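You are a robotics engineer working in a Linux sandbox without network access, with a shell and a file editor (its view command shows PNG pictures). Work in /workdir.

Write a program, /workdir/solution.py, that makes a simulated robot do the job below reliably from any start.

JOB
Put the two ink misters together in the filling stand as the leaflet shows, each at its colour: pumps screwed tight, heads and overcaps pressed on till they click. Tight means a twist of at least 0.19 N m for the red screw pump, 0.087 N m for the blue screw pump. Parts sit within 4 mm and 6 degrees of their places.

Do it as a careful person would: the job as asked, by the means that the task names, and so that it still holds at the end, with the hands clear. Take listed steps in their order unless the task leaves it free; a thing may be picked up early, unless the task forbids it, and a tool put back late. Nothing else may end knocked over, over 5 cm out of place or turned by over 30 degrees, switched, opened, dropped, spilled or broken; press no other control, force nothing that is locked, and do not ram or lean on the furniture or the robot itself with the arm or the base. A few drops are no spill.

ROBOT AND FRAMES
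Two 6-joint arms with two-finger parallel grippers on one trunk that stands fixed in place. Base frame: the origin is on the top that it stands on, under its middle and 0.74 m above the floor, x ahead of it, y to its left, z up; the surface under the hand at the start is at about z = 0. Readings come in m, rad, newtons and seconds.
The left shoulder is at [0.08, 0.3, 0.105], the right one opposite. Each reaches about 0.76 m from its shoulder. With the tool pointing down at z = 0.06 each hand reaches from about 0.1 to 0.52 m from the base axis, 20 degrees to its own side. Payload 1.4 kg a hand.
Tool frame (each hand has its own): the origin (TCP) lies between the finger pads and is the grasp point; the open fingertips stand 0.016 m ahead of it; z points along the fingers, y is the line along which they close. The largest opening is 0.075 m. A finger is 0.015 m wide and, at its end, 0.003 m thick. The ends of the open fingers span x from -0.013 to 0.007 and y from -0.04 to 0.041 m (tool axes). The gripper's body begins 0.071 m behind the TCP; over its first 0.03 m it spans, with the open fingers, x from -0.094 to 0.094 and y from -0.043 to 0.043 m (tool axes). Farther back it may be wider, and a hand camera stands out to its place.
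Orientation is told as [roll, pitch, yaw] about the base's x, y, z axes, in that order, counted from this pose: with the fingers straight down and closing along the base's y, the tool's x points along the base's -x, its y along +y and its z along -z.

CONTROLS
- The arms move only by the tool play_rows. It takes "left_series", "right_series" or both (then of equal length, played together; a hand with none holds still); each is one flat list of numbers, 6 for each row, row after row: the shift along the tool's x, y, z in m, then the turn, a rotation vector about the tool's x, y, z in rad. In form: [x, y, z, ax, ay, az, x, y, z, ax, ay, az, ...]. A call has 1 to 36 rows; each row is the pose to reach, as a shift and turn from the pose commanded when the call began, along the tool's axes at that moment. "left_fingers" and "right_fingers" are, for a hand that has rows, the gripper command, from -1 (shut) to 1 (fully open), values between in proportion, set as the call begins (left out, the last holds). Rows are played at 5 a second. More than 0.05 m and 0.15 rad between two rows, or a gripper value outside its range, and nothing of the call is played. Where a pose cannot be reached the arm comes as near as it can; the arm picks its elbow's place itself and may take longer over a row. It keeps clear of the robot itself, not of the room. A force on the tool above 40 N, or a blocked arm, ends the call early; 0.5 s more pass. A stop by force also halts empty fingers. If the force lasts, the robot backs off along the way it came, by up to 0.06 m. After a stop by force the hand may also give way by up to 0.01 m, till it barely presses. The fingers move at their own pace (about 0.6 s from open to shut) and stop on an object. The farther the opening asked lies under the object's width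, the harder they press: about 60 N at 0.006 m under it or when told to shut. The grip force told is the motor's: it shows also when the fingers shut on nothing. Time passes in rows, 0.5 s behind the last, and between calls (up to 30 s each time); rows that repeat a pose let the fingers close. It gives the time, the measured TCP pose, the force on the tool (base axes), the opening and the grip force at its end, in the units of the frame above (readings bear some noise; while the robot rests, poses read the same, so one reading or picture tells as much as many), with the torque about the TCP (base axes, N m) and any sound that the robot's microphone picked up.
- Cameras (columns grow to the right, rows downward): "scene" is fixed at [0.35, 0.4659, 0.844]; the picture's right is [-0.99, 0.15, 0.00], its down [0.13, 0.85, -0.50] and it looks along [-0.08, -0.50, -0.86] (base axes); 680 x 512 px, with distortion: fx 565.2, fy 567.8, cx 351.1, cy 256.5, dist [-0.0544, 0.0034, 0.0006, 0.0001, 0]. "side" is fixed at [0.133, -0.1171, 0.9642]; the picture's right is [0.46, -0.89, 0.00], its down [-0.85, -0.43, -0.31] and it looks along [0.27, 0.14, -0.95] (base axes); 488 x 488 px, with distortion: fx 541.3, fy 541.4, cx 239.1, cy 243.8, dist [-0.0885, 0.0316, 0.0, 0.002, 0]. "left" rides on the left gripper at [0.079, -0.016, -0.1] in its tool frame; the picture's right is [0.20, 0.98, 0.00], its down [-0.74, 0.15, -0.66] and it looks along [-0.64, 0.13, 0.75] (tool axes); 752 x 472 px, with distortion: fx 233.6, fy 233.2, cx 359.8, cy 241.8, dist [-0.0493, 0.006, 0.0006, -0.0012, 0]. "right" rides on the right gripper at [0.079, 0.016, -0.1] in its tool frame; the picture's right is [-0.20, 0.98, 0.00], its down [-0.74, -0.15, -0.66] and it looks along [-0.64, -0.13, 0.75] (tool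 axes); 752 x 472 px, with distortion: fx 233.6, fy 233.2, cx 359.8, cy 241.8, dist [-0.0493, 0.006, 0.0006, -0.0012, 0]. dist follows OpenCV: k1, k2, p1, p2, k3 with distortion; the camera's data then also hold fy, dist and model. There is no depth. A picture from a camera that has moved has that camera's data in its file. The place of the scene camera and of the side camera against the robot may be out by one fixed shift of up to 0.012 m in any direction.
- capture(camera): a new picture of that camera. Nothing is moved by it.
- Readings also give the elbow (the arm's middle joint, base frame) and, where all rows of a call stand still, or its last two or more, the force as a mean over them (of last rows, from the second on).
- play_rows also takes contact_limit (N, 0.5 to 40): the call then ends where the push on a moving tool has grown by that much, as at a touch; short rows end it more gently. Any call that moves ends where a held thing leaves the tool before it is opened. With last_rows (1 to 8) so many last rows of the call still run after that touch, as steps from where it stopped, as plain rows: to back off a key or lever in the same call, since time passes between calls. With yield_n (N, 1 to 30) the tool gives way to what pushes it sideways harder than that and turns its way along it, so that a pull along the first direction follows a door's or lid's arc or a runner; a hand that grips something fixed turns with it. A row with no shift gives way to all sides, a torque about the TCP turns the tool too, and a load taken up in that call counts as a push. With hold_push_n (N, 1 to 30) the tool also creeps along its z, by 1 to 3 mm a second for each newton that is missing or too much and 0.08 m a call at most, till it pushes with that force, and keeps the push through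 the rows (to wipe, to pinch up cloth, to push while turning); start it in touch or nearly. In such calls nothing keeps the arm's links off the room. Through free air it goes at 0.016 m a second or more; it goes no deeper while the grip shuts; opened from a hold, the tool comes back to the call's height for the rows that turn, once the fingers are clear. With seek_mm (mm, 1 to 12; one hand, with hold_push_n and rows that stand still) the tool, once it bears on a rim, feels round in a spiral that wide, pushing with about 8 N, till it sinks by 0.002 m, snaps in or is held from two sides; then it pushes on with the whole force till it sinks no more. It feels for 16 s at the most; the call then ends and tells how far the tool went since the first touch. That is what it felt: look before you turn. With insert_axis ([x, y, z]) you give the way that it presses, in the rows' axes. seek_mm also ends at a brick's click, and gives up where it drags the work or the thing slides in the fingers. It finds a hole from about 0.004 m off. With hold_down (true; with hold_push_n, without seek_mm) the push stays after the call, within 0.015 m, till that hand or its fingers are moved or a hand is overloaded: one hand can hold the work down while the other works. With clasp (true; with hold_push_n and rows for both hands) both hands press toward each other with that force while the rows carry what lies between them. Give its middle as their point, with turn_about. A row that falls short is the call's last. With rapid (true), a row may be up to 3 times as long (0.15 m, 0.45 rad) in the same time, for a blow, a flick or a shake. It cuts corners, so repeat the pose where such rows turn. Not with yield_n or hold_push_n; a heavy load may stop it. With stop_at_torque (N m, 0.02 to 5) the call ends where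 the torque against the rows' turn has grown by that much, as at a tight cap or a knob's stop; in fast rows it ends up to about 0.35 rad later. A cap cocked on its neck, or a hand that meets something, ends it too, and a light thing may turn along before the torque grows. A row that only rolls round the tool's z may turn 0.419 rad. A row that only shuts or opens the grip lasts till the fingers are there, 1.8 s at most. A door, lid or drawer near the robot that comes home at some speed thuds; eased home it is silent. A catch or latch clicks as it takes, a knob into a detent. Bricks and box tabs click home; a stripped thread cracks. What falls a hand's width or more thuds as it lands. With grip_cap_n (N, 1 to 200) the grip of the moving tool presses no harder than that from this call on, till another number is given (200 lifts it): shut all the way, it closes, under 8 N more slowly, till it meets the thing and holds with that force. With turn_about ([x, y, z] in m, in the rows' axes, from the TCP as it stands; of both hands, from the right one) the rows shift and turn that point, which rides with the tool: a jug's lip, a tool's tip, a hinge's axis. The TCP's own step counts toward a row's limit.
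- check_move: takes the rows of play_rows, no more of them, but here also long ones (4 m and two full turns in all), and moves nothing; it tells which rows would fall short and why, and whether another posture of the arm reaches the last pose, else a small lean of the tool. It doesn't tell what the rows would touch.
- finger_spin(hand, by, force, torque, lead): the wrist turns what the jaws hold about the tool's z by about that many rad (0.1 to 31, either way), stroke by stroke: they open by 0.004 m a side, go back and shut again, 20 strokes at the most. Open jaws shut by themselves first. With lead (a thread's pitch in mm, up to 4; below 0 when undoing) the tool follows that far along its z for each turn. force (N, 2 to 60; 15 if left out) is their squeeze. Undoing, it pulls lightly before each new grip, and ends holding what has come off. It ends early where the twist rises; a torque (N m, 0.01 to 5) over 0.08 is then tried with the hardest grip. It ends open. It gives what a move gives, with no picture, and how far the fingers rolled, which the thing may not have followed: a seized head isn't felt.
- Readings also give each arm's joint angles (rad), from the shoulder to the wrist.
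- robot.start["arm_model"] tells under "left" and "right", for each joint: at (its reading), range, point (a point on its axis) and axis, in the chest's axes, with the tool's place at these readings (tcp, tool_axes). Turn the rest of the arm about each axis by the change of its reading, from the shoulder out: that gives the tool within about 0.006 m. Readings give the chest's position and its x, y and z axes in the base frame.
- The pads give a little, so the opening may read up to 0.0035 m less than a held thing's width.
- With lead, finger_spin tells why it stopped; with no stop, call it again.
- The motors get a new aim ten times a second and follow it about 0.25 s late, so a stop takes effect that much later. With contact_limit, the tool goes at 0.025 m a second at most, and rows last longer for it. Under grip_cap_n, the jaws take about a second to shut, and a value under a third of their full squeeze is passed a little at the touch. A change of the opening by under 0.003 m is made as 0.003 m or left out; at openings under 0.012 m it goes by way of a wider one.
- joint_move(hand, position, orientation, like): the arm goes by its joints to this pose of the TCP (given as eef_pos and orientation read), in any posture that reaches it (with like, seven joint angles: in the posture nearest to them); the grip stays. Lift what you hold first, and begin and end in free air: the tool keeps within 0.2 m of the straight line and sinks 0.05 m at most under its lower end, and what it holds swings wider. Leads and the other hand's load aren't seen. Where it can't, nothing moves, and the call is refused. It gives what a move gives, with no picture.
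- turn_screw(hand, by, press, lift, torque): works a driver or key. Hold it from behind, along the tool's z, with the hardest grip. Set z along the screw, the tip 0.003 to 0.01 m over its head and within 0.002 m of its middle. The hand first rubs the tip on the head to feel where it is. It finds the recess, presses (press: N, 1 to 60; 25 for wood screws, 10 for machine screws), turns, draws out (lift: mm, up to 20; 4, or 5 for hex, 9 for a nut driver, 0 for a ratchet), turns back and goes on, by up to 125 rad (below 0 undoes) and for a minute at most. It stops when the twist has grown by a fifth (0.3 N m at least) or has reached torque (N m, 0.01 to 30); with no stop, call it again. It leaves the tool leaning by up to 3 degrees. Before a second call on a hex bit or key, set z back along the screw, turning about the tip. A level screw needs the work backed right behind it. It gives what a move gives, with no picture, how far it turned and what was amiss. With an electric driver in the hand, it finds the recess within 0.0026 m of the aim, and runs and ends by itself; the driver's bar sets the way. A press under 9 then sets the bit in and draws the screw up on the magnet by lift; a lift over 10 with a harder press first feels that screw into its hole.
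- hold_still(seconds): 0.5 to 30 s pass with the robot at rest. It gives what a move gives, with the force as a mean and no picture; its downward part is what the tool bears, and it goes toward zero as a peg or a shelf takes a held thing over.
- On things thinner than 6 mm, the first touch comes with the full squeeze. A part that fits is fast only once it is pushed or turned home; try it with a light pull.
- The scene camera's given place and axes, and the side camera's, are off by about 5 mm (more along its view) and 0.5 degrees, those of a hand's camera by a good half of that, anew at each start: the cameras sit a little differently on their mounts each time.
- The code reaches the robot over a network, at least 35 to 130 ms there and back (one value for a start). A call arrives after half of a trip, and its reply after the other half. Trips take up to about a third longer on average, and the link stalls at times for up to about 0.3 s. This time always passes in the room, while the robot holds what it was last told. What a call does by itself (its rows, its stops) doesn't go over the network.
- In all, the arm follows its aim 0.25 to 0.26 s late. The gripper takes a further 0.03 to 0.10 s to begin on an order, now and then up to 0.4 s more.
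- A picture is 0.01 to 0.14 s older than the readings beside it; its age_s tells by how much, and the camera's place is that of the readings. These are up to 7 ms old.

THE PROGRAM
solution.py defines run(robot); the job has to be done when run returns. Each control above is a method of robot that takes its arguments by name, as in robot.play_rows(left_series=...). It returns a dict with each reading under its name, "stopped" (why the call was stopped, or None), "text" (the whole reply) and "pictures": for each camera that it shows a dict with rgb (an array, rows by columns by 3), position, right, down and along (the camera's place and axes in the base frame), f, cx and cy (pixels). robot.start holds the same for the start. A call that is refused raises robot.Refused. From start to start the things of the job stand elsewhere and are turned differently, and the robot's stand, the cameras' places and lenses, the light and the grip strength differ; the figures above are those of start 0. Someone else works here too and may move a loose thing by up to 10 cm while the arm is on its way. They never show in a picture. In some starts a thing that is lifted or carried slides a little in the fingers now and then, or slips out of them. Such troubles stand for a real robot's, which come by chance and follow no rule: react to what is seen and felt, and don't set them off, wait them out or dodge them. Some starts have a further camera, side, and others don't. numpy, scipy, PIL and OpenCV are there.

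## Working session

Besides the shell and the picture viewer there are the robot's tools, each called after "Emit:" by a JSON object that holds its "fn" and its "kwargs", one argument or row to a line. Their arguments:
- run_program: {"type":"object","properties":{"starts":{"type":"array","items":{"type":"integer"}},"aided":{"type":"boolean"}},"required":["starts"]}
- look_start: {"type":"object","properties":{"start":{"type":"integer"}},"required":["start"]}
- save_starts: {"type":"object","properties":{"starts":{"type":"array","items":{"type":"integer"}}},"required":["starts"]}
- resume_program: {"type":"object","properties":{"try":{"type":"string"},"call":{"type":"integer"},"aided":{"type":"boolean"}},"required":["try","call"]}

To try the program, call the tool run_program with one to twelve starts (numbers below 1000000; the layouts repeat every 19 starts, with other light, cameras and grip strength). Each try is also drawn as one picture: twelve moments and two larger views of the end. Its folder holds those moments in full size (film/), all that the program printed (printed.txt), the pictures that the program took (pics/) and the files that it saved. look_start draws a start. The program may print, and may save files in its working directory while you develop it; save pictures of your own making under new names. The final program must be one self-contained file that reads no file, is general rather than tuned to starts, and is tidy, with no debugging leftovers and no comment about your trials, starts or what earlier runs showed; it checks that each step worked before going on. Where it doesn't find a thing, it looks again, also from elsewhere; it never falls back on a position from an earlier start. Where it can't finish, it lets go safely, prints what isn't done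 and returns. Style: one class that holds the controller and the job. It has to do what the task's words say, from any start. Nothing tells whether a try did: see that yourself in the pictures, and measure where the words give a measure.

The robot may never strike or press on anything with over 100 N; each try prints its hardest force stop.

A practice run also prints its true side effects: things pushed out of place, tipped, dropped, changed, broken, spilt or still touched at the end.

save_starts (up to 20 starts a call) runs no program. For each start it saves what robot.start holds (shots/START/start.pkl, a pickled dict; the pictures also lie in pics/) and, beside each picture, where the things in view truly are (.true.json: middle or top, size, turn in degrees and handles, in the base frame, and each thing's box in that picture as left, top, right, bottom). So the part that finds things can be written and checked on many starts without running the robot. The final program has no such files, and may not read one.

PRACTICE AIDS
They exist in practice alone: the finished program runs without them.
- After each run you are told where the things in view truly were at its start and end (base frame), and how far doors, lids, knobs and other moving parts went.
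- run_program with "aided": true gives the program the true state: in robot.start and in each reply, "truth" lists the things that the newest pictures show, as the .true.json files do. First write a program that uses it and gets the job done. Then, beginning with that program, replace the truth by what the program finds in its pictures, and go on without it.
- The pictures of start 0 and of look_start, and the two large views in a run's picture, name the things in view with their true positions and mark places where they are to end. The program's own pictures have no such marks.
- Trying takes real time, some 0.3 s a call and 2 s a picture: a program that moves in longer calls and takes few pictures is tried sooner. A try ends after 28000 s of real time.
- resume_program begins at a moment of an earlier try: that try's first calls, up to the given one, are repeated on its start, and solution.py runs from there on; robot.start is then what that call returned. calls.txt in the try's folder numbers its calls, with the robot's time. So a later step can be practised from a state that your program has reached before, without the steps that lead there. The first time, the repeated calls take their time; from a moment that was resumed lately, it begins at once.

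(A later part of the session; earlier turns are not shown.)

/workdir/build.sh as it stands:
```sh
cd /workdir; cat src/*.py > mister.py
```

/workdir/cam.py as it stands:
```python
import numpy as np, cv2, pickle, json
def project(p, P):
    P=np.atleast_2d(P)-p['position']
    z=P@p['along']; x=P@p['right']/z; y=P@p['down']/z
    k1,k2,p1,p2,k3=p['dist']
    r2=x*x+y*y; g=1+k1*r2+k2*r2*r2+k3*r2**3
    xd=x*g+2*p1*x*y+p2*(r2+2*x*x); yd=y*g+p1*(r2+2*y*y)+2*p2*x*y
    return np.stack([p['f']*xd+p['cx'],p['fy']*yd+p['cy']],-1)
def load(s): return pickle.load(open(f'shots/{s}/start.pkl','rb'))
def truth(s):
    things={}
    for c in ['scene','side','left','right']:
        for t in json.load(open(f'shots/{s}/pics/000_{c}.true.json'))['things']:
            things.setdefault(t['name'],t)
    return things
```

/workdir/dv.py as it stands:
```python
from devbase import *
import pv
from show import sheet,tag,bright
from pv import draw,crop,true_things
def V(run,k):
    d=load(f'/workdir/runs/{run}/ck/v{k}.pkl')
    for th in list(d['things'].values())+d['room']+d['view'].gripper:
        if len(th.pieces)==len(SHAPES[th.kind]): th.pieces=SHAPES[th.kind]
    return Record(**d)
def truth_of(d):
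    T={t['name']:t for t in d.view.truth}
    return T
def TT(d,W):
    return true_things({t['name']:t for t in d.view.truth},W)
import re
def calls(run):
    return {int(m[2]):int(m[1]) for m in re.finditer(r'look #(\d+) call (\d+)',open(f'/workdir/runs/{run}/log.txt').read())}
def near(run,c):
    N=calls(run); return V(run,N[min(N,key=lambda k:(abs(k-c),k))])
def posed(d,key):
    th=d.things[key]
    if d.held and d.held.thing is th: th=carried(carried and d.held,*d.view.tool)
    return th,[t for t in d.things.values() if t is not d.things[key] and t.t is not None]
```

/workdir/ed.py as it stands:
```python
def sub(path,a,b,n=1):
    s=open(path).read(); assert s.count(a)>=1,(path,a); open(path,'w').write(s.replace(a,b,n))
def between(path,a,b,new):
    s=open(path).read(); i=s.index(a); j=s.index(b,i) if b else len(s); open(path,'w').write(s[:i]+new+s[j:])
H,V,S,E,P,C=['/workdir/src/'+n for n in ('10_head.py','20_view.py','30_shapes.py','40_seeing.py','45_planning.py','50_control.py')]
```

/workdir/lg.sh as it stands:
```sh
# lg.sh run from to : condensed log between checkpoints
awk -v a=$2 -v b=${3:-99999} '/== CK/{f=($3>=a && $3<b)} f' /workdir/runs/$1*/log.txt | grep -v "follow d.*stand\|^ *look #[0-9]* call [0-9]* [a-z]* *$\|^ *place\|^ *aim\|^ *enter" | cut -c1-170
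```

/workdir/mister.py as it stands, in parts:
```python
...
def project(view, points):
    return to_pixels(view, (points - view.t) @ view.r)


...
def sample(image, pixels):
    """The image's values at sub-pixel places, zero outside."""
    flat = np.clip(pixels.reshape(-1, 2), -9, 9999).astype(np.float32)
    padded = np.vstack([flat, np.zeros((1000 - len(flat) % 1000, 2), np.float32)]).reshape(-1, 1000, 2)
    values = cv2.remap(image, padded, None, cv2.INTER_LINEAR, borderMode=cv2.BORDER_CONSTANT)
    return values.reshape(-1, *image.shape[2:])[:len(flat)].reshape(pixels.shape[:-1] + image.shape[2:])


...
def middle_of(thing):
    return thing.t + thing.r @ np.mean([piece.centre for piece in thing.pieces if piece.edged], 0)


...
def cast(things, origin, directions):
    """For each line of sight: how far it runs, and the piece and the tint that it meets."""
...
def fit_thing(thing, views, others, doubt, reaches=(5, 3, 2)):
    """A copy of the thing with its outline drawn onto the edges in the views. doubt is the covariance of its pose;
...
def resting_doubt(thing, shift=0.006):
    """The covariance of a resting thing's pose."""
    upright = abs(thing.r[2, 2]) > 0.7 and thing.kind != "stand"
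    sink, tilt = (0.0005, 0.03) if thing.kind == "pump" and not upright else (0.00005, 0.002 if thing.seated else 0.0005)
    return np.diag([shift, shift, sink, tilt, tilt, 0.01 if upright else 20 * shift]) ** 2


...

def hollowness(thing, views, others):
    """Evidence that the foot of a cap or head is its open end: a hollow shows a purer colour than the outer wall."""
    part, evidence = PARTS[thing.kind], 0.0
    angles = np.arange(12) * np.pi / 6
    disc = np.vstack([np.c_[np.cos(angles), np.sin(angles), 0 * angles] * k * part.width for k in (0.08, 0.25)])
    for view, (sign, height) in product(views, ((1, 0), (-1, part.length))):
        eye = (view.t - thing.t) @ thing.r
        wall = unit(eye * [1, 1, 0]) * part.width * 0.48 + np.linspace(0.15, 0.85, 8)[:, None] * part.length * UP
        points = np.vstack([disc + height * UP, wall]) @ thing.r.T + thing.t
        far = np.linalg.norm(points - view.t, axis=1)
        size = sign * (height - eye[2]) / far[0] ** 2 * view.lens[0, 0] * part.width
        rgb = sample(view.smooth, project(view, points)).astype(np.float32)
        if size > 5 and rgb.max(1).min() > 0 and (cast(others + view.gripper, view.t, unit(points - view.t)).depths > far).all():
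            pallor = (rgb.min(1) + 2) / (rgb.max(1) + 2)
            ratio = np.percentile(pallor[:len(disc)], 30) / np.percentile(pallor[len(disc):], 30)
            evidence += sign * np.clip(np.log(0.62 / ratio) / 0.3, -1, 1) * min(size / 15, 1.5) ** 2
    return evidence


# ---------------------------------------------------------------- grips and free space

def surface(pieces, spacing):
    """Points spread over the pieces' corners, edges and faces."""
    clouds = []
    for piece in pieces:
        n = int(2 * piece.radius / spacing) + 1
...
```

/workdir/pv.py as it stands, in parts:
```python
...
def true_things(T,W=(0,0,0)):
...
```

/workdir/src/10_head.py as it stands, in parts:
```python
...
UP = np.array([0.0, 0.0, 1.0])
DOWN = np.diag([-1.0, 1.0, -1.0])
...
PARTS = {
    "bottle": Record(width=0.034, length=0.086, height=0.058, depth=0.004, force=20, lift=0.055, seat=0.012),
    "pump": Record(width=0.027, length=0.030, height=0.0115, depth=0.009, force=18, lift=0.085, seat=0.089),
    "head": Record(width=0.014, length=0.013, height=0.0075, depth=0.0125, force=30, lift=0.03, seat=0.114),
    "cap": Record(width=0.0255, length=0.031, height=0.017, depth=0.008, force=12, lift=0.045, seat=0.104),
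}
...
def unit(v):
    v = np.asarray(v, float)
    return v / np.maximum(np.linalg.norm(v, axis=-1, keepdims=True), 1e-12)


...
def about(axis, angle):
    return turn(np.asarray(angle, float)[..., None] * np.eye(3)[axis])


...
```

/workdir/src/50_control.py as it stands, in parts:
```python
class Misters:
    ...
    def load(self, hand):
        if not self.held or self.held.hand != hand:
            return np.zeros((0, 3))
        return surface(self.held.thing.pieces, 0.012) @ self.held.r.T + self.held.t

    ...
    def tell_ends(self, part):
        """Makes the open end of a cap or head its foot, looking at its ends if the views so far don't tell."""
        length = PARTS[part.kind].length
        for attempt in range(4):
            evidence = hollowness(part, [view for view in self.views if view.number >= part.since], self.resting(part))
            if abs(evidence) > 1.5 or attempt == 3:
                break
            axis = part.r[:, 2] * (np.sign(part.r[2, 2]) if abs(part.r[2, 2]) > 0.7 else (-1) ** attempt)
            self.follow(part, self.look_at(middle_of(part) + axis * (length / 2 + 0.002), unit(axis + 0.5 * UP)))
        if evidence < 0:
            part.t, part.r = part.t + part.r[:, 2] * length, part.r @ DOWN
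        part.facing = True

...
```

Emit:
{"fn": "run_program", "kwargs": {
  "starts": [1,2,3],
  "aided": true
}}

```text
start 1: the program ran to its end; ended at 938 s after 347 calls; force stops 0; side effects: none; picture: runs/032_start1/film.png
truly, at the start (base frame, m): filling stand middle [0.327, 0.037, 0.023], turned 106.0 degrees; red spray bottle middle [0.474, -0.098, 0.051], turned 9.0 degrees; blue spray bottle middle [0.459, 0.044, 0.051], turned -99.0 degrees; red screw pump middle [0.425, -0.223, 0.066], turned -90.0 degrees; red spray head middle [0.305, -0.118, 0.015], turned -69.0 degrees; red overcap middle [0.366, 0.247, 0.021], turned 118.0 degrees; blue screw pump middle [0.425, -0.157, 0.066], turned -90.0 degrees; blue spray head middle [0.38, 0.203, 0.015], turned 24.0 degrees; blue overcap middle [0.456, -0.041, 0.021], turned 136.0 degrees; pump rack middle [0.425, -0.19, 0.045], turned -90.0 degrees; mister project board middle [0.355, 0.05, 0.004], turned -90.0 degrees; mister leaflet middle [0.625, 0.05, 0.133], turned -90.0 degrees
truly, at the end (base frame, m): filling stand middle [0.327, 0.037, 0.023], turned 106.0 degrees; red spray bottle middle [0.332, -0.007, 0.055], turned 170.0 degrees; blue spray bottle middle [0.306, 0.077, 0.055], turned 141.0 degrees; red screw pump middle [0.332, -0.007, 0.072], turned 92.0 degrees; red spray head middle [0.305, -0.118, 0.015], turned -69.0 degrees; red overcap middle [0.363, 0.246, 0.02], turned -152.0 degrees; blue screw pump middle [0.306, 0.077, 0.072], turned 142.0 degrees; blue spray head middle [0.306, 0.077, 0.121], turned 24.0 degrees; blue overcap middle [0.453, -0.043, 0.02], turned -135.0 degrees; mister project board middle [0.355, 0.05, 0.004], turned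 -90.0 degrees; pump rack middle [0.425, -0.19, 0.045], turned -90.0 degrees; mister leaflet middle [0.625, 0.05, 0.133], turned -90.0 degrees; folded teal t-shirt middle [0.321, -0.759, 0.03], turned -89.0 degrees; folded teal t-shirt middle [0.326, -0.754, 0.01], turned -91.0 degrees
workdir/devbase.py", line 65, in advance
    except RuntimeError as e: s.say('!! ',e); s.errs.append('%d:%s'%(s.n,e)); assert len(s.errs)<s.patience,'patience'; raise
                                                                                     ^^^^^^^^^^^^^^^^^^^^^^
AssertionError: patience

calls 347 t 938 319:there is no room to grip the red head; 347:there is no room to grip the red head; 347:there is no room to grip the red head; 347:there is no room to grip the red head; 347:there is no room to grip the red head; 347:there is no room to grip the red head; 347:there is no room to grip the red head

start 2: the program ran to its end; ended at 1248 s after 487 calls; force stops 0; side effects: none; picture: runs/032_start2/film.png
truly, at the start (base frame, m): filling stand middle [0.291, 0.074, 0.023], turned 150.0 degrees; red spray bottle middle [0.455, 0.09, 0.051], turned -100.0 degrees; blue spray bottle middle [0.35, 0.264, 0.051], turned 82.0 degrees; red screw pump middle [0.425, -0.173, 0.066], turned -90.0 degrees; red spray head middle [0.282, -0.033, 0.015], turned -62.0 degrees; red overcap middle [0.367, 0.323, 0.021], turned 123.0 degrees; blue screw pump middle [0.425, -0.107, 0.066], turned -90.0 degrees; blue spray head middle [0.289, 0.206, 0.015], turned 41.0 degrees; blue overcap middle [0.455, 0.02, 0.024], turned -90.0 degrees; pump rack middle [0.425, -0.14, 0.045], turned -90.0 degrees; mister project board middle [0.355, 0.1, 0.004], turned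 -90.0 degrees; mister leaflet middle [0.625, 0.1, 0.133], turned -90.0 degrees; folded teal t-shirt middle [0.326, -0.704, 0.01], turned -91.0 degrees; folded teal t-shirt middle [0.321, -0.709, 0.03], turned -89.0 degrees
truly, at the end (base frame, m): filling stand middle [0.291, 0.074, 0.023], turned 150.0 degrees; red spray bottle middle [0.326, 0.044, 0.055], turned 74.0 degrees; blue spray bottle middle [0.248, 0.088, 0.055], turned -120.0 degrees; red screw pump middle [0.326, 0.044, 0.072], turned 135.0 degrees; red spray head middle [0.326, 0.044, 0.121], turned -71.0 degrees; red overcap middle [0.326, 0.044, 0.12], turned 75.0 degrees; blue screw pump middle [0.248, 0.088, 0.072], turned 139.0 degrees; blue spray head middle [0.248, 0.088, 0.121], turned 40.0 degrees; blue overcap middle [0.248, 0.088, 0.12], turned -102.0 degrees; pump rack middle [0.425, -0.14, 0.045], turned -90.0 degrees; mister project board middle [0.355, 0.1, 0.004], turned -90.0 degrees; folded teal t-shirt middle [0.321, -0.709, 0.03], turned -89.0 degrees; folded teal t-shirt middle [0.326, -0.704, 0.01], turned -91.0 degrees; mister leaflet middle [0.625, 0.1, 0.133], turned -90.0 degrees
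Both misters are put together.
calls 487 t 1248 406:the red bottle isn't seen where it was

start 3: the program ran to its end; ended at 1402 s after 497 calls; force stops 0; side effects: none; picture: runs/032_start3/film.png
truly, at the start (base frame, m): filling stand middle [0.295, -0.027, 0.023], turned 88.0 degrees; red spray bottle middle [0.452, 0.161, 0.051], turned -93.0 degrees; blue spray bottle middle [0.393, 0.195, 0.051], turned 165.0 degrees; red screw pump middle [0.425, -0.273, 0.066], turned -90.0 degrees; red spray head middle [0.294, -0.166, 0.015], turned -176.0 degrees; red overcap middle [0.335, 0.2, 0.024], turned -90.0 degrees; blue screw pump middle [0.425, -0.207, 0.066], turned -90.0 degrees; blue spray head middle [0.33, 0.112, 0.015], turned -114.0 degrees; blue overcap middle [0.397, -0.045, 0.021], turned 1.0 degrees; pump rack middle [0.425, -0.24, 0.045], turned -90.0 degrees; mister project board middle [0.355, 0.0, 0.004], turned -90.0 degrees; mister leaflet middle [0.625, 0.0, 0.133], turned -90.0 degrees
truly, at the end (base frame, m): filling stand middle [0.295, -0.027, 0.023], turned 88.0 degrees; red spray bottle middle [0.284, -0.073, 0.055], turned 57.0 degrees; blue spray bottle middle [0.289, 0.017, 0.055], turned -36.0 degrees; red screw pump middle [0.284, -0.073, 0.072], turned 147.0 degrees; red spray head middle [0.284, -0.073, 0.121], turned -116.0 degrees; red overcap middle [0.284, -0.073, 0.12], turned 171.0 degrees; blue screw pump middle [0.289, 0.017, 0.072], turned 138.0 degrees; blue spray head middle [0.289, 0.017, 0.121], turned -153.0 degrees; blue overcap middle [0.289, 0.017, 0.12], turned 105.0 degrees; pump rack middle [0.425, -0.24, 0.045], turned -90.0 degrees; mister project board middle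 [0.355, 0.0, 0.004], turned -90.0 degrees
Both misters are put together.
calls 497 t 1402
```

```bash
cd /workdir; for k in 1 2 3; do grep "== CK\|!!" runs/032_start$k/log.txt | awk '{printf "%s | ", $0} END{print ""}' | sed 's/== CK //g'; done; ls -la --time-style=full-iso runs/032_start*/log.txt; du -sh runs; df -h . | tail -1
```

```text
38 t=53 real 101 red bottle | 54 t=115 real 138 red bottle | 69 t=152 real 170 red bottle | 69 t=152 real 170 blue bottle | 84 t=192 real 200 blue bottle | 98 t=222 real 226 blue bottle | 98 t=222 real 226 red pump | 111 t=259 real 249 red pump | 131 t=310 real 289 red pump | 206 t=525 real 414 blue pump | 219 t=565 real 440 blue pump | 250 t=666 real 526 blue pump | 312 t=838 real 642 red head | 319 t=849 real 650 red head | !!  there is no room to grip the red head | 319 t=849 real 695 blue head | 322 t=885 real 710 blue head | 333 t=909 real 730 blue head | 347 t=938 real 760 blue head | 347 t=938 real 760 red head | !!  there is no room to grip the red head | 347 t=938 real 803 red head | !!  there is no room to grip the red head | 347 t=938 real 847 red head | !!  there is no room to grip the red head | 347 t=938 real 888 red head | !!  there is no room to grip the red head | 347 t=938 real 940 red head | !!  there is no room to grip the red head | 347 t=938 real 982 red head | !!  there is no room to grip the red head |     except RuntimeError as e: s.say('!! ',e); s.errs.append('%d:%s'%(s.n,e)); assert len(s.errs)<s.patience,'patience'; raise | 
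38 t=51 real 100 red bottle | 51 t=111 real 135 red bottle | 67 t=147 real 170 red bottle | 67 t=147 real 170 blue bottle | 78 t=174 real 195 blue bottle | 94 t=210 real 225 blue bottle | 94 t=210 real 225 red pump | 108 t=252 real 251 red pump | 165 t=417 real 389 red pump | 230 t=594 real 494 blue pump | 243 t=630 real 517 blue pump | 265 t=691 real 563 blue pump | 325 t=852 real 676 red head | 325 t=852 real 676 red head | 339 t=885 real 702 red head | 355 t=920 real 740 red head | 355 t=920 real 740 blue head | 355 t=920 real 740 blue head | 368 t=946 real 762 blue head | 384 t=976 real 791 blue head | 384 t=976 real 791 red cap | 390 t=992 real 801 red cap | 403 t=1034 real 830 red cap | !!  the red bottle isn't seen where it was | 406 t=1043 real 838 red cap | 424 t=1086 real 878 red cap | 439 t=1128 real 904 blue cap | 439 t=1128 real 904 blue cap | 451 t=1158 real 928 blue cap | 471 t=1206 real 967 blue cap | 
38 t=51 real 96 red bottle | 56 t=120 real 137 red bottle | 82 t=193 real 209 red bottle | 82 t=193 real 209 blue bottle | 97 t=234 real 239 blue bottle | 111 t=264 real 262 blue bottle | 111 t=264 real 262 red pump | 125 t=306 real 286 red pump | 144 t=348 real 318 red pump | 203 t=513 real 415 blue pump | 215 t=547 real 436 blue pump | 243 t=632 real 495 blue pump | 311 t=826 real 611 red head | 311 t=826 real 612 red head | 323 t=854 real 632 red head | 343 t=910 real 676 red head | 343 t=910 real 676 blue head | 343 t=910 real 676 blue head | 355 t=938 real 700 blue head | 368 t=961 real 722 blue head | 368 t=961 real 722 red cap | 368 t=961 real 722 red cap | 380 t=994 real 746 red cap | 403 t=1067 real 805 red cap | 421 t=1116 real 838 blue cap | 421 t=1116 real 838 blue cap | 434 t=1180 real 909 blue cap | 445 t=1242 real 1002 blue cap | 459 t=1277 real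 1028 blue cap | 481 t=1357 real 1091 blue cap | 
-rw-r--r-- 1 agent agent 33694 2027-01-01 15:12:09.908860148 +0000 runs/032_start1/log.txt
-rw-r--r-- 1 agent agent 47297 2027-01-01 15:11:33.168858805 +0000 runs/032_start2/log.txt
-rw-r--r-- 1 agent agent 45871 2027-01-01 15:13:37.600863353 +0000 runs/032_start3/log.txt
2.3G	runs
/dev/vda        252G  4.2G   78G   6% /
```

View /workdir/runs/032_start1/film.png

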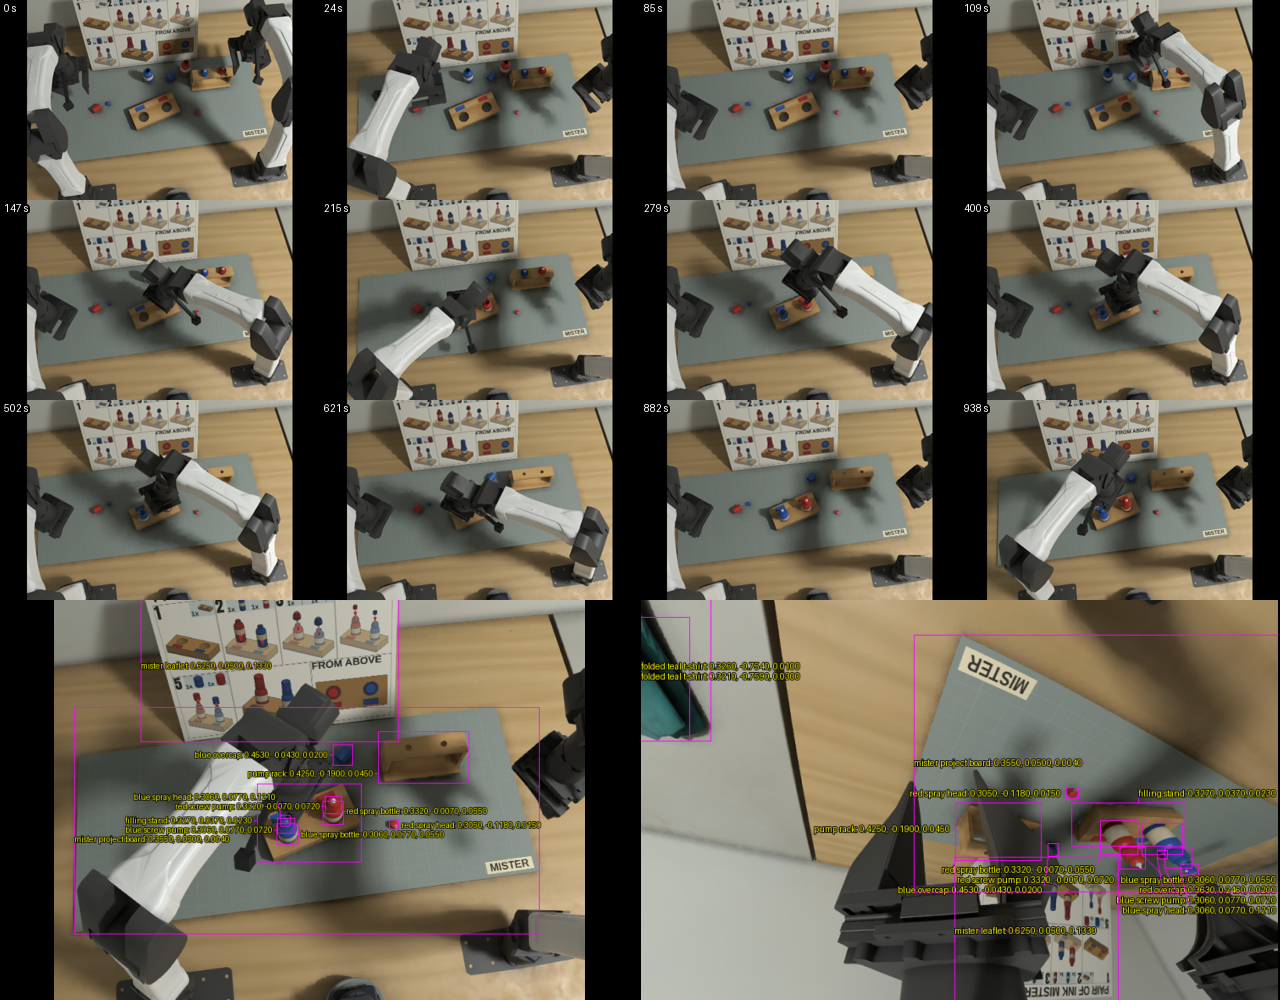

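```bash
cd /workdir && grep -n "found" runs/032_start1/log.txt; sh lg.sh 032_start1 312 321 ; cat > a1.py <<'E'
from dv import *
s=load('runs/032_start1/ck/s319.pkl'); th=s['things']['head','red']; print(th.t*1000,th.r[:,2],th.facing)
others=[t for t in s['things'].values() if t is not th]+s['room']
for v in s['views'][-12:]: print(v.number,v.hand,v.t*1000,'%.2f'%hollowness(th,[v],others))
ims=[]
for v in s['views'][-4:]:
    u,w=project(v,middle_of(th)).astype(int); c=v.rgb[max(w-25,0):w+25,max(u-25,0):u+25]
    ims.append(cv2.resize(c,(300,300),interpolation=cv2.INTER_CUBIC))
cv2.imwrite('view/a.png',np.hstack(ims)[...,::-1])
E
python3 a1.py
```

```text
36:found stand [322.3  27.    8. ] t0.0 TRUE [322.3  27.    8. ] t0 y106
37:found red bottle [ 469.4 -107.6    8. ] t0.0 TRUE [ 469.3 -108.     8. ] t0 y9
38:found blue bottle [454.2  33.9   8. ] t0.0 TRUE [454.3  34.    8. ] t0 y-99
39:found red pump [ 420.6 -232.8   82. ] t0.0 TRUE [ 420.3 -233.    82.5] t0 y-90
40:found blue pump [ 420.4 -166.6   82. ] t0.0 TRUE [ 420.3 -167.    82.5] t0 y-90
41:found red head [ 300.2 -128.     8. ] t0.0 TRUE [ 300.3 -128.     8.5] t0 y-69
42:found blue head [375.3 192.7   8. ] t0.0 TRUE [375.3 193.    8.5] t0 y24
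43:found red cap [368.3 223.4  21. ] t90.0 TRUE [368.6 223.3  21. ] t90 y118
44:found blue cap [462.4 -61.4  21. ] t90.0 TRUE [462.4 -61.7  21. ] t90 y136
== CK 312 t=838 real 642 red head
tell_ends red_head
 look_at [ 300.2 -128.    23.4] [  -0.    0. 1000.]
  fly 313 left . p [260.1 348.8 164.4] l4 F [ 2.2 -0.4  1.3] Mz 0.02 op 46.2 g0
  fly 314 right . p [ 281.8 -140.2  155.5] l17 F [-0.7 -1.2 -1.6] Mz 0.04 op 42.6 g0
 follow d [0.1 0.  0. ] sup 0.85 red head [ 300.2 -128.     8. ] t0.0 TRUE [ 300.1 -127.7    8.5] t0 y-69
 look_at [ 300.2 -128.    23.4] [  -0.    0. 1000.]
  fly 316 right . p [ 282.3 -139.7  155.7] l17 F [-1.2 -2.  -1.2] Mz 0.02 op 42.6 g0
 follow d [-0. -0.  0.] sup 0.85 red head [ 300.2 -128.     8. ] t0.0 TRUE [ 300.1 -127.7    8.5] t0 y-69
 look_at [ 300.2 -128.    23.4] [  -0.    0. 1000.]
  fly 318 right . p [ 282.8 -139.5  155.6] l17 F [-0.5 -1.8 -0.9] Mz 0.01 op 42.6 g0
 follow d [ 0. -0.  0.] sup 0.86 red head [ 300.2 -128.     8. ] t0.0 TRUE [ 300.1 -127.7    8.5] t0 y-69
== CK 319 t=849 real 650 red head
pick red_head
!!  there is no room to grip the red head
recover
== CK 319 t=849 real 695 blue head
tell_ends blue_head
 look_at [375.3 192.7  23.4] [  -0.    0. 1000.]
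  fly 320 right . p [ 258.4 -368.1  165.7] l3 F [1.5 0.4 0.3] Mz -0.03 op 42.6 g0
  fly 321 left . p [354.1 199.2 155.3] l16 F [-1.8  1.4 -0.6] Mz -0.05 op 46.2 g0
 follow d [-0.1  0.2 -0. ] sup 0.86 blue head [375.1 192.9   8. ] t0.0 TRUE [375.1 193.3   8.5] t0 y24
[ 300.23 -128.03   21.  ] [ 0. -0. -1.] True
67 right [223.94 -29.65 162.7 ] 0.00
68 right [223.76 -30.76 248.58] 0.00
69 left [220.22   7.41 241.52] 0.00
70 left [219.62   5.36 211.32] 0.00
71 left [219.51   5.47 208.58] 0.00
72 left [220.01   4.1  208.73] 0.00
73 left [219.54   5.26 207.01] 0.00
74 left [219.76   6.01 205.55] 0.00
75 left [220.28   5.96 203.85] 0.00
76 right [ 182.53 -179.18  230.86] 0.54
77 right [ 182.72 -178.13  230.86] 0.51
78 right [ 182.93 -177.44  230.58] 0.52
```

View /workdir/view/a.png

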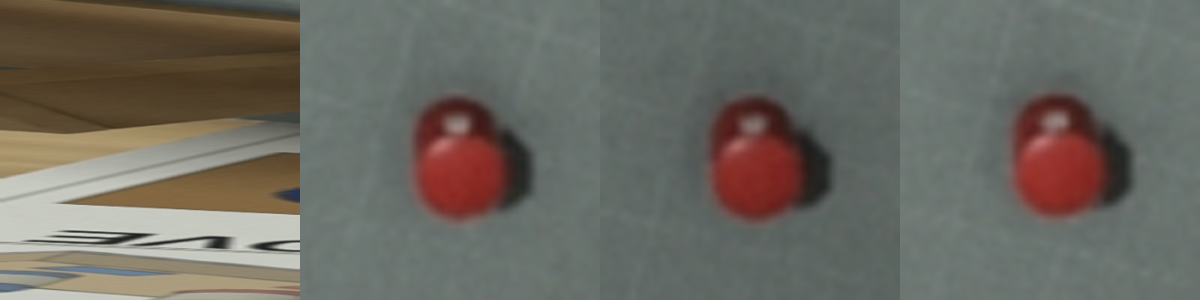

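```bash
cd /workdir && python3 - <<'E'
import cam
for k in range(19):
    T=cam.truth(k); print(k,[(n[0]+n.split()[-1][0],t['tilt']) for n,t in T.items() if 'head' in n or 'overcap' in n])
E
cat > a2.py <<'E'
from dv import *
import glob,collections
def measures(thing,view,others):
    part=PARTS[thing.kind]; angles=np.arange(12)*np.pi/6
    disc=np.vstack([np.c_[np.cos(angles),np.sin(angles),0*angles]*k*part.width for k in (0.08,0.25)])
    for sign,height in ((1,0),(-1,part.length)):
        eye=(view.t-thing.t)@thing.r
        sides=unit(eye*[1,1,0])@about(2,np.array([-.6,0,.6]))
        wall=(sides[:,None]*part.width*0.48+np.linspace(0.2,0.8,5)[:,None]*part.length*UP).reshape(-1,3)
        points=np.vstack([disc+height*UP,wall])@thing.r.T+thing.t
        far=np.linalg.norm(points-view.t,axis=1)
        size=sign*(height-eye[2])/far[0]**2*view.lens[0,0]*part.width
        rgb=sample(view.smooth,project(view,points)).astype(np.float32)
        if size>5 and rgb.max(1).min()>0 and (cast(others+view.gripper,view.t,unit(points-view.t)).depths>far).all():
            pal=(rgb.min(1)+2)/(rgb.max(1)+2); br=rgb.max(1)+2; n=len(disc)
            yield sign,size,np.percentile(pal[:n],30)/np.percentile(pal[n:],30),np.percentile(br[:n],30)/np.percentile(br[n:],50),np.percentile(br[:n],30)/np.percentile(br[:n],90)
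if __name__=='__main__':
  for run in sys.argv[1:]:
    s=load(sorted(glob.glob(f'runs/{run}/ck/s*.pkl'),key=lambda p:int(p.split('/s')[-1][:-4]))[0])
    T={}
    for v in s['views']:
        for t in v.truth or []: T.setdefault(t['name'],t)
    W=(s['things']['stand',None].t-T['filling stand']['centre'])*[1,1,0]; tt=true_things(T,W)
    for key,th in s['things'].items():
        if th.kind in('head','cap'):
            if th.r[:,2]@tt[key].r[:,2]<0: th.t,th.r=th.t+th.r[:,2]*PARTS[th.kind].length,th.r@DOWN
            others=[t for t in s['things'].values() if t is not th]+s['room']; m=np.array([x for v in s['views'] for x in measures(th,v,others)])
            for sg,nm in((1,'open  '),(-1,'closed')):
                x=m[m[:,0]==sg] if len(m) else []
                if len(x): print(run,key,'lying' if abs(th.r[2,2])<.5 else 'stand',nm,len(x),' '.join('%s %.2f..%.2f..%.2f'%(n,*np.percentile(x[:,i],[0,50,100])) for n,i in(('pure',2),('bright',3),('even',4))))
E
python3 a2.py 032_start1 032_start2 032_start3 025_start0
```

```text
0 [('rh', 0), ('ro', 90), ('bh', 0), ('bo', 90)]
1 [('rh', 0), ('ro', 90), ('bh', 0), ('bo', 90)]
2 [('rh', 0), ('ro', 90), ('bh', 0), ('bo', 0)]
3 [('rh', 0), ('ro', 0), ('bh', 0), ('bo', 90)]
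4 [('rh', 0), ('ro', 90), ('bh', 0), ('bo', 90)]
5 [('rh', 0), ('ro', 90), ('bh', 0), ('bo', 90)]
6 [('rh', 0), ('ro', 90), ('bh', 0), ('bo', 90)]
7 [('rh', 0), ('ro', 90), ('bh', 0), ('bo', 90)]
8 [('rh', 0), ('ro', 0), ('bh', 0), ('bo', 90)]
9 [('rh', 0), ('ro', 90), ('bh', 0), ('bo', 90)]
10 [('rh', 0), ('ro', 90), ('bh', 0), ('bo', 90)]
11 [('rh', 0), ('ro', 90), ('bh', 0), ('bo', 90)]
12 [('rh', 0), ('ro', 90), ('bh', 0), ('bo', 90)]
13 [('rh', 0), ('ro', 90), ('bh', 0), ('bo', 90)]
14 [('rh', 0), ('ro', 90), ('bh', 0), ('bo', 90)]
15 [('rh', 0), ('ro', 0), ('bh', 0), ('bo', 90)]
16 [('rh', 0), ('ro', 0), ('bh', 0), ('bo', 90)]
17 [('rh', 0), ('ro', 90), ('bh', 0), ('bo', 90)]
18 [('rh', 0), ('ro', 90), ('bh', 0), ('bo', 90)]
032_start1 ('head', 'red') stand closed 6 pure 0.63..0.78..0.86 bright 1.30..1.37..1.50 even 0.92..0.93..0.95
032_start1 ('head', 'blue') stand closed 7 pure 0.83..0.94..1.00 bright 1.58..2.04..2.47 even 0.88..0.95..0.95
032_start1 ('cap', 'red') lying open   4 pure 0.40..0.47..0.76 bright 0.25..0.32..0.52 even 0.51..0.54..0.91
032_start1 ('cap', 'red') lying closed 4 pure 0.99..1.08..1.19 bright 0.41..0.41..0.43 even 0.81..0.85..0.88
032_start1 ('cap', 'blue') lying closed 2 pure 0.72..0.72..0.73 bright 0.41..0.44..0.46 even 0.71..0.71..0.72
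032_start2 ('head', 'red') stand closed 4 pure 0.62..1.10..1.70 bright 1.26..1.56..2.02 even 0.94..0.96..0.98
032_start2 ('head', 'blue') stand closed 8 pure 0.74..0.91..1.26 bright 1.45..2.10..2.81 even 0.84..0.92..0.96
032_start2 ('cap', 'red') lying closed 3 pure 1.02..1.27..1.38 bright 0.56..0.61..0.65 even 0.84..0.90..0.92
032_start2 ('cap', 'blue') stand closed 5 pure 0.82..0.97..1.21 bright 1.72..2.57..3.04 even 0.88..0.96..0.96
032_start3 ('head', 'red') stand closed 8 pure 0.67..0.79..0.90 bright 1.28..1.40..1.59 even 0.93..0.94..0.96
032_start3 ('head', 'blue') stand closed 6 pure 0.69..0.85..1.06 bright 1.68..2.15..2.88 even 0.91..0.94..0.96
032_start3 ('cap', 'red') stand closed 8 pure 0.69..0.87..1.19 bright 1.35..1.91..2.11 even 0.89..0.95..0.96
032_start3 ('cap', 'blue') lying open   4 pure 0.48..0.62..0.86 bright 0.16..0.25..0.70 even 0.60..0.75..0.87
025_start0 ('head', 'red') stand closed 3 pure 0.99..1.35..1.42 bright 2.00..2.05..2.11 even 0.96..0.96..0.96
025_start0 ('head', 'blue') stand closed 7 pure 0.72..0.89..1.05 bright 1.25..1.80..2.34 even 0.87..0.93..0.96
025_start0 ('cap', 'red') lying open   2 pure 0.41..0.42..0.43 bright 0.22..0.24..0.26 even 0.75..0.78..0.80
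025_start0 ('cap', 'red') lying closed 2 pure 0.79..0.82..0.86 bright 0.65..0.66..0.66 even 0.79..0.80..0.81
025_start0 ('cap', 'blue') lying closed 3 pure 0.78..0.85..0.93 bright 0.55..0.62..0.72 even 0.72..0.74..0.77
```

```bash
cd /workdir && cat > a3.py <<'E'
from a2 import *
ims={1:[],-1:[]}
for run in sys.argv[1:]:
    for p in sorted(glob.glob(f'runs/{run}/ck/v*.pkl'),key=lambda p:int(p.split('/v')[-1][:-4]))[16:]:
        d=V(run,int(p.split('/v')[-1][:-4])); v=d.view
        if v.slack>1: continue
        for key,th in d.things.items():
            if th.kind=='cap' and th.t is not None and abs(th.r[2,2])<.3 and not (d.held and d.held.thing is th):
                others=[t for t in d.things.values() if t is not th and t.t is not None]+d.room
                f=fit_thing(th,[v],others,resting_doubt(th,0.003),(6,4,3))
                if f.support<.6: continue
                for sign,size,pu,br,ev in measures(f,v,others):
                    if size>11:
                        u,w=project(v,middle_of(f)).astype(int); R=int(0.028*233/np.linalg.norm(v.t-f.t)*1.3)
                        c=cv2.getRectSubPix(v.rgb,(2*R,2*R),(float(u),float(w))); c=cv2.resize(c,(150,150),interpolation=cv2.INTER_CUBIC)
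                        c=(255*(c/255.)**.6).astype(np.uint8)
                        cv2.putText(c,'%d p%.2f b%.2f e%.2f'%(size,pu,br,ev),(2,12),0,.38,(255,255,0)); cv2.putText(c,run[-7:]+' %d'%v.number,(2,145),0,.38,(255,255,0)); ims[sign].append(c)
L=[]
for sg in ims:
    x=ims[sg]; x=[x[i] for i in np.unique(np.linspace(0,len(x)-1,24).astype(int))]; L+=x+[0*x[0]]*(-len(x)%8)
cv2.imwrite('view/a.png',np.vstack([np.hstack(L[i:i+8]) for i in range(0,len(L),8)])[...,::-1])
E
python3 a3.py 032_start1 032_start2 032_start3 025_start0 027_start0 030_start0
```

```text
(no output)
```

View /workdir/view/a.png

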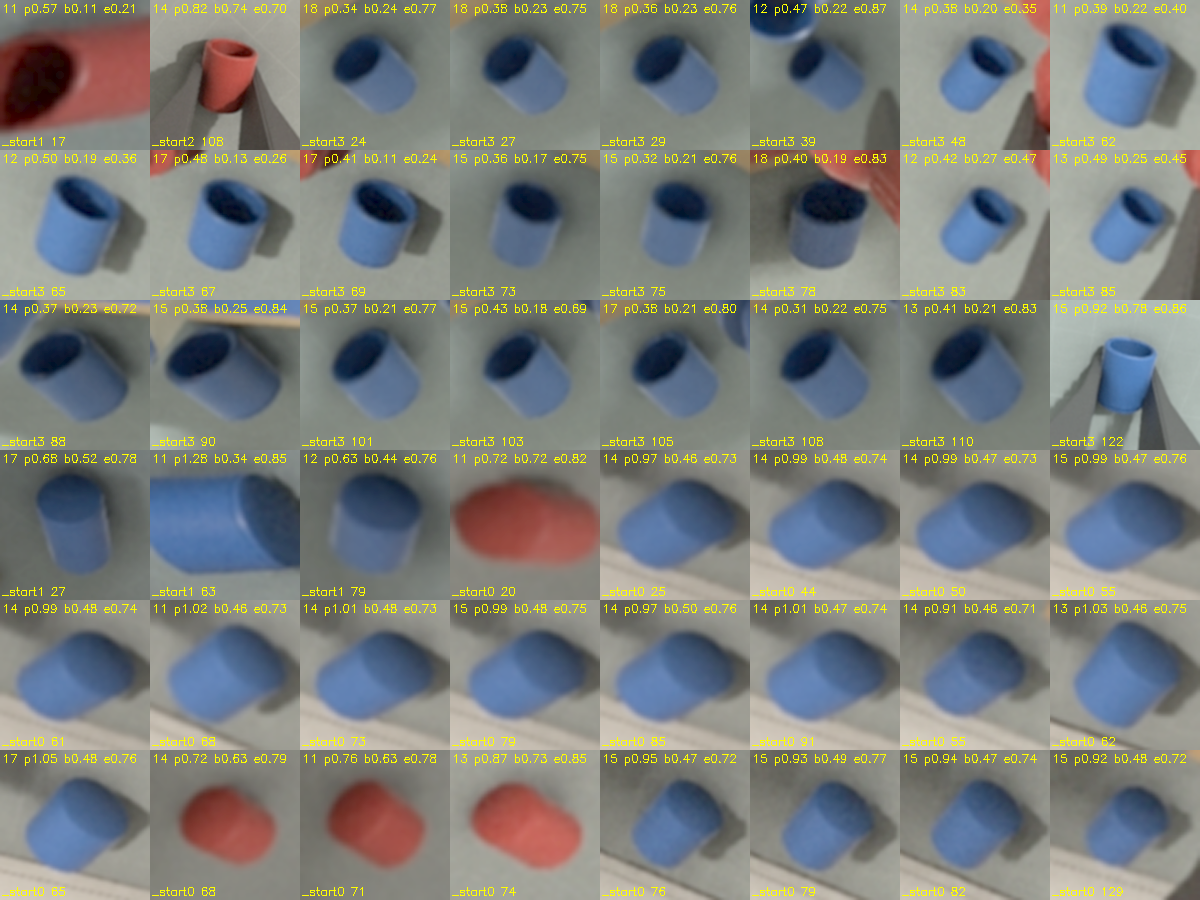

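```bash
cd /workdir && python3 - <<'X'
from ed import *
between(E,"def hollowness",None,'''def hollowness(thing, views, others):
    """Evidence (-2 to 2) that the foot of a cap or head is its open end. In its weakest colour a hollow is much darker
    than the outer wall; an end that faces up gets more light."""
    part, evidence = PARTS[thing.kind], 0.0
    angles = np.arange(12) * np.pi / 6
    disc = np.vstack([np.c_[np.cos(angles), np.sin(angles), 0 * angles] * k * part.width for k in (0.08, 0.25)])
    for sign, height in ((1, 0), (-1, part.length)):
        limit, votes, weights = 0.2 + 0.3 * max(-sign * thing.r[2, 2], 0), 0.0, 0.0
        for view in views:
            eye = (view.t - thing.t) @ thing.r - height * UP
            sides = unit(eye * [1, 1, 0]) @ about(2, np.array([-0.6, 0, 0.6])) * part.width * 0.48
            wall = (sides[:, None] + np.linspace(0.2, 0.8, 5)[:, None] * part.length * UP).reshape(-1, 3)
            points = np.vstack([disc + height * UP, wall]) @ thing.r.T + thing.t
            far, facing = np.linalg.norm(points - view.t, axis=1), -sign * unit(eye)[2]
            size, rgb = facing * part.width / far[0] * view.lens[0, 0], sample(view.smooth, project(view, points))
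            if (facing > 0.4 and size > 5 and rgb.max(1).min() > 0
                    and (cast(others + view.gripper, view.t, unit(points - view.t)).depths > far).all()):
                weakest, weight = rgb.min(1) + 2.0, min(size / (0.4 * part.width * 1000 + 5), 1.5) ** 2
                ratio = np.percentile(weakest[:len(disc)], 30) / np.median(weakest[len(disc):])
                votes, weights = votes + weight * np.clip(np.log(limit / ratio) / 0.6, -1, 1), weights + weight
        evidence += sign * votes / max(weights, 1)
    return evidence


''')
sub(C,"abs(evidence) > 1.5 or attempt == 3","abs(evidence) > 0.8 or attempt == 3")
X
sh build.sh; cat > a4.py <<'E'
from dv import *
import glob
for run in sys.argv[1:]:
  for p in sorted(glob.glob(f'runs/{run}/ck/s*.pkl'),key=lambda p:int(p.split('/s')[-1][:-4]))[0:9:8]:
    s=load(p); T={}
    for v in s['views']:
        for t in v.truth or []: T.setdefault(t['name'],t)
    W=(s['things']['stand',None].t-T['filling stand']['centre'])*[1,1,0]; tt=true_things(T,W); out=[]
    for key,th in s['things'].items():
        if th.kind in('head','cap') and key in tt:
            if th.r[:,2]@tt[key].r[:,2]<0: th.t,th.r=th.t+th.r[:,2]*PARTS[th.kind].length,th.r@DOWN
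            others=[t for t in s['things'].values() if t is not th]+s['room']
            out.append('%s%s %s %.2f'%(key[1][0],key[0],'L' if abs(th.r[2,2])<.5 else 'S',hollowness(th,s['views'],others)))
    print(p,out)
E
python3 a4.py 032_start1 032_start2 032_start3 025_start0; for k in 2 3; do grep -n "stroke\|inspect.*pump" runs/032_start$k/log.txt | cut -c1-200; done
```

```text
runs/032_start1/ck/s38.pkl ['rhead S 0.89', 'bhead S 1.00', 'rcap L 1.20', 'bcap L 0.68']
runs/032_start1/ck/s219.pkl ['rhead S 1.00', 'bhead S 1.00', 'rcap L 0.40', 'bcap L 0.93']
runs/032_start2/ck/s38.pkl ['rhead S 0.86', 'bhead S 1.00', 'rcap L 0.34', 'bcap S 1.00']
runs/032_start2/ck/s243.pkl ['rhead S 1.00', 'bhead S 1.00', 'rcap L 0.23', 'bcap S 1.00']
runs/032_start3/ck/s38.pkl ['rhead S 0.95', 'bhead S 1.00', 'rcap S 1.00', 'bcap L 0.34']
runs/032_start3/ck/s215.pkl ['rhead S 1.00', 'bhead S 1.00', 'rcap S 0.96', 'bcap L 0.85']
runs/025_start0/ck/s38.pkl ['rhead S 0.98', 'bhead S 1.00', 'rcap L 0.56', 'bcap L 1.00']
234: inspect sup 0.84/45 red pump [320.1  45.7  95.4] t0.1 TRUE [320.2  46.2  94.5] t0 y-58 REL 0
242: inspect sup 0.85/43 red pump [320.1  45.5  95.7] t0.1 TRUE [320.2  46.2  94.5] t0 y-58 REL 0
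249: stroke 177 left red_pump . 8 -> [0.06] p [318.5  42.6 131.9] l14 F [-2.3  1.6 -0.6] Mz -0.03 op 45.6 g0
252: inspect sup 0.83/47 red pump [320.3  45.5  94.5] t0.1 TRUE [320.2  46.2  93.5] t0 y154 REL -142
259: stroke 187 left red_pump . 8 -> [0.05] p [317.9  44.2 129.4] l14 F [-1.6  1.4 -1.7] Mz -0.02 op 45.6 g0
262: inspect sup 0.83/46 red pump [320.3  45.8  93.3] t0.0 TRUE [320.2  46.2  92.5] t0 y5 REL 74
268: stroke 195 left red_pump . 8 -> [0.08] p [317.4  45.3 128.5] l14 F [-1.7  2.3 -1.2] Mz -0.02 op 45.6 g0
271: inspect sup 0.80/46 red pump [320.5  46.   92. ] t0.0 TRUE [321.2  46.2  91.5] t0 y-143 REL -68
278: stroke 204 left red_pump . 8 -> [0.07] p [317.3  45.2 127.2] l14 F [-2.2  2.2 -1.2] Mz -0.04 op 46.6 g0
281: inspect sup 0.81/46 red pump [320.7  45.9  90.9] t0.0 TRUE [321.2  46.2  90.5] t0 y69 REL 151
288: stroke 216 left red_pump . 32.9 -> [0.04, 0.06, 0.03, 0.28] p [317.8  45.6 126.4] l14 F [-2.7  1.7 -1.2] Mz -0.03 op 46.3 g0
291: inspect sup 0.80/46 red pump [320.8  46.2  89.8] t0.0 TRUE [321.2  46.2  89.5] t0 y-79 REL 13
298: stroke 228 left red_pump . 32.9 -> [0.3, 0.36, 0.31, 0.35] p [318.2  45.7 125.5] l14 F [-1.7  1.4 -1.7] Mz -0.01 op 46.1 g0
301: inspect sup 0.82/43 red pump [320.5  44.3  89.7] t0.0 TRUE [321.2  44.2  88.5] t0 y135 REL 7
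354: inspect sup 0.74/43 blue pump [241.6  89.7  95.2] t0.1 TRUE [242.2  90.2  94.5] t0 y-51 REL 0
362: inspect sup 0.84/41 blue pump [241.5  89.6  95.9] t0.1 TRUE [242.2  90.2  94.5] t0 y-51 REL 0
369: stroke 277 left blue_pump . 8 -> [0.04] p [239.3  88.4 128. ] l14 F [-1.1  1.9 -1.1] Mz 0.01 op 46.1 g0
372: inspect sup 0.80/46 blue pump [242.6  88.7  94.3] t0.1 TRUE [243.2  89.2  93.5] t0 y161 REL -139
378: stroke 285 left blue_pump . 8 -> [0.05] p [239.6  87.  126.9] l14 F [-1.4  1.8  0. ] Mz -0.04 op 46.3 g0
381: inspect sup 0.79/45 blue pump [243.5  89.   93. ] t0.0 TRUE [244.2  89.2  92.5] t0 y12 REL 80
387: stroke 293 left blue_pump . 8 -> [0.03] p [240.2  87.9 124.9] l14 F [-1.3  1.4 -1. ] Mz -0.01 op 46.3 g0
390: inspect sup 0.78/44 blue pump [243.9  89.2  91.7] t0.1 TRUE [244.2  89.2  91.5] t0 y-136 REL -62
396: stroke 301 left blue_pump . 8 -> [0.04] p [242.2  88.4 123.8] l14 F [-0.9  1.9 -0.7] Mz -0.03 op 46.3 g0
399: inspect sup 0.78/44 blue pump [244.4  89.6  90.6] t0.1 TRUE [245.2  90.2  90.5] t0 y75 REL 152
405: stroke 312 left blue_pump . 21.57 -> [0.03, 0.05, 0.1, 0.16] p [241.2  89.3 121.2] l14 F [-1.2  1.4 -1.2] Mz -0.03 op 46.3 g0
408: inspect sup 0.74/43 blue pump [244.3  89.7  89.3] t0.0 TRUE [244.2  90.2  88.5] t0 y-73 REL 8
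414: stroke 323 left blue_pump . 21.57 -> [0.4, 0.39, 0.27, 0.15] p [241.8  89.3 121. ] l14 F [-1.5  1.6 -1.3] Mz 0.0 op 45.6 g0
417: inspect sup 0.78/44 blue pump [242.9  88.5  89.3] t0.0 TRUE [243.2  89.2  88.5] t0 y139 REL 0
203: inspect sup 0.85/40 red pump [279.3 -72.6  95.9] t0.1 TRUE [279.2 -73.   94.5] t0 y-41 REL 0
210: inspect sup 0.80/44 red pump [279.5 -72.8  96. ] t0.1 TRUE [279.2 -73.   94.5] t0 y-41 REL 0
217: stroke 155 right red_pump . 8 -> [0.06] p [280.3 -76.  129.8] l15 F [-2.1 -1.7 -2.5] Mz -0.03 op 46.1 g0
220: inspect sup 0.77/45 red pump [279.6 -72.7  94.5] t0.1 TRUE [279.2 -72.   93.5] t0 y169 REL -144
226: stroke 163 right red_pump . 8 -> [0.05] p [280.1 -75.5 129.3] l15 F [-1.7 -1.1 -0.2] Mz -0.03 op 46.1 g0
229: inspect sup 0.75/45 red pump [280.  -72.5  93.2] t0.1 TRUE [280.2 -72.   92.5] t0 y19 REL 74
235: stroke 171 right red_pump . 8 -> [0.05] p [279.1 -74.  127.3] l15 F [-1.2 -1.9 -1.3] Mz 0.0 op 46.1 g0
238: inspect sup 0.75/44 red pump [279.8 -72.4  91.9] t0.0 TRUE [280.2 -72.   91.5] t0 y-130 REL -70
244: stroke 179 right red_pump . 8 -> [0.07] p [279.2 -74.5 124.9] l14 F [-1.5 -0.8 -0.5] Mz -0.06 op 46.3 g0
247: inspect sup 0.74/43 red pump [279.7 -72.2  90.6] t0.1 TRUE [279.2 -72.   90.5] t0 y81 REL 146
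253: stroke 190 right red_pump . 32.9 -> [0.07, 0.08, 0.05, 0.29] p [278.4 -74.1 124.4] l15 F [-1.7 -2.1 -0.9] Mz -0.04 op 46.3 g0
256: inspect sup 0.74/43 red pump [279.8 -72.2  89.6] t0.0 TRUE [280.2 -72.   89.5] t0 y-66 REL 10
262: stroke 201 right red_pump . 32.9 -> [0.38, 0.41, 0.4, 0.35] p [278.  -75.  123.3] l14 F [-1.7 -1.1 -1.2] Mz -0.02 op 46.4 g0
265: inspect sup 0.72/44 red pump [279. -73.  89.] t0.2 TRUE [279.2 -73.   88.5] t0 y146 REL -1
325: inspect sup 0.82/41 blue pump [282.5  19.3  96. ] t0.1 TRUE [283.2  20.   94.5] t0 y-52 REL 0
333: inspect sup 0.84/41 blue pump [282.4  19.4  95.6] t0.1 TRUE [283.2  20.   94.5] t0 y-52 REL 0
340: stroke 256 left blue_pump . 8 -> [0.06] p [277.1  18.5 130.8] l15 F [-1.3  2.  -0.8] Mz -0.04 op 46.0 g0
343: inspect sup 0.81/45 blue pump [282.4  19.1  93.9] t0.0 TRUE [283.2  19.   93.5] t0 y160 REL -142
350: stroke 265 left blue_pump . 8 -> [0.04] p [279.6  17.5 130.7] l14 F [-1.1  2.5 -1.6] Mz 0.02 op 46.1 g0
353: inspect sup 0.79/46 blue pump [282.4  19.   93. ] t0.1 TRUE [283.2  19.   92.5] t0 y11 REL 73
360: stroke 275 left blue_pump . 8 -> [0.03] p [279.3  19.7 130.4] l14 F [-2.   2.7 -1.8] Mz -0.01 op 46.1 g0
363: inspect sup 0.82/44 blue pump [282.5  19.1  91.7] t0.1 TRUE [283.2  19.   91.5] t0 y-138 REL -72
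370: stroke 284 left blue_pump . 8 -> [0.02] p [278.9  19.5 128.5] l15 F [-1.8  1.2 -1.6] Mz -0.06 op 46.3 g0
373: inspect sup 0.81/43 blue pump [282.6  19.2  90.7] t0.2 TRUE [283.2  19.   90.5] t0 y73 REL 144
380: stroke 296 left blue_pump . 21.57 -> [0.06, 0.07, 0.06, 0.21] p [279.2  19.2 124.9] l15 F [-1.8  2.  -1.7] Mz -0.04 op 46.3 g0
383: inspect sup 0.78/43 blue pump [282.8  18.8  89.3] t0.1 TRUE [283.2  19.   88.5] t0 y-75 REL 5
389: stroke 309 left blue_pump . 21.57 -> [0.25, 0.23, 0.3, 0.25] p [279.9  18.8 126.1] l14 F [-1.6  2.3 -1.4] Mz 0.01 op 46.4 g0
392: inspect sup 0.73/42 blue pump [284.4  17.   88.9] t0.2 TRUE [285.2  17.   88.5] t0 y138 REL 0
```

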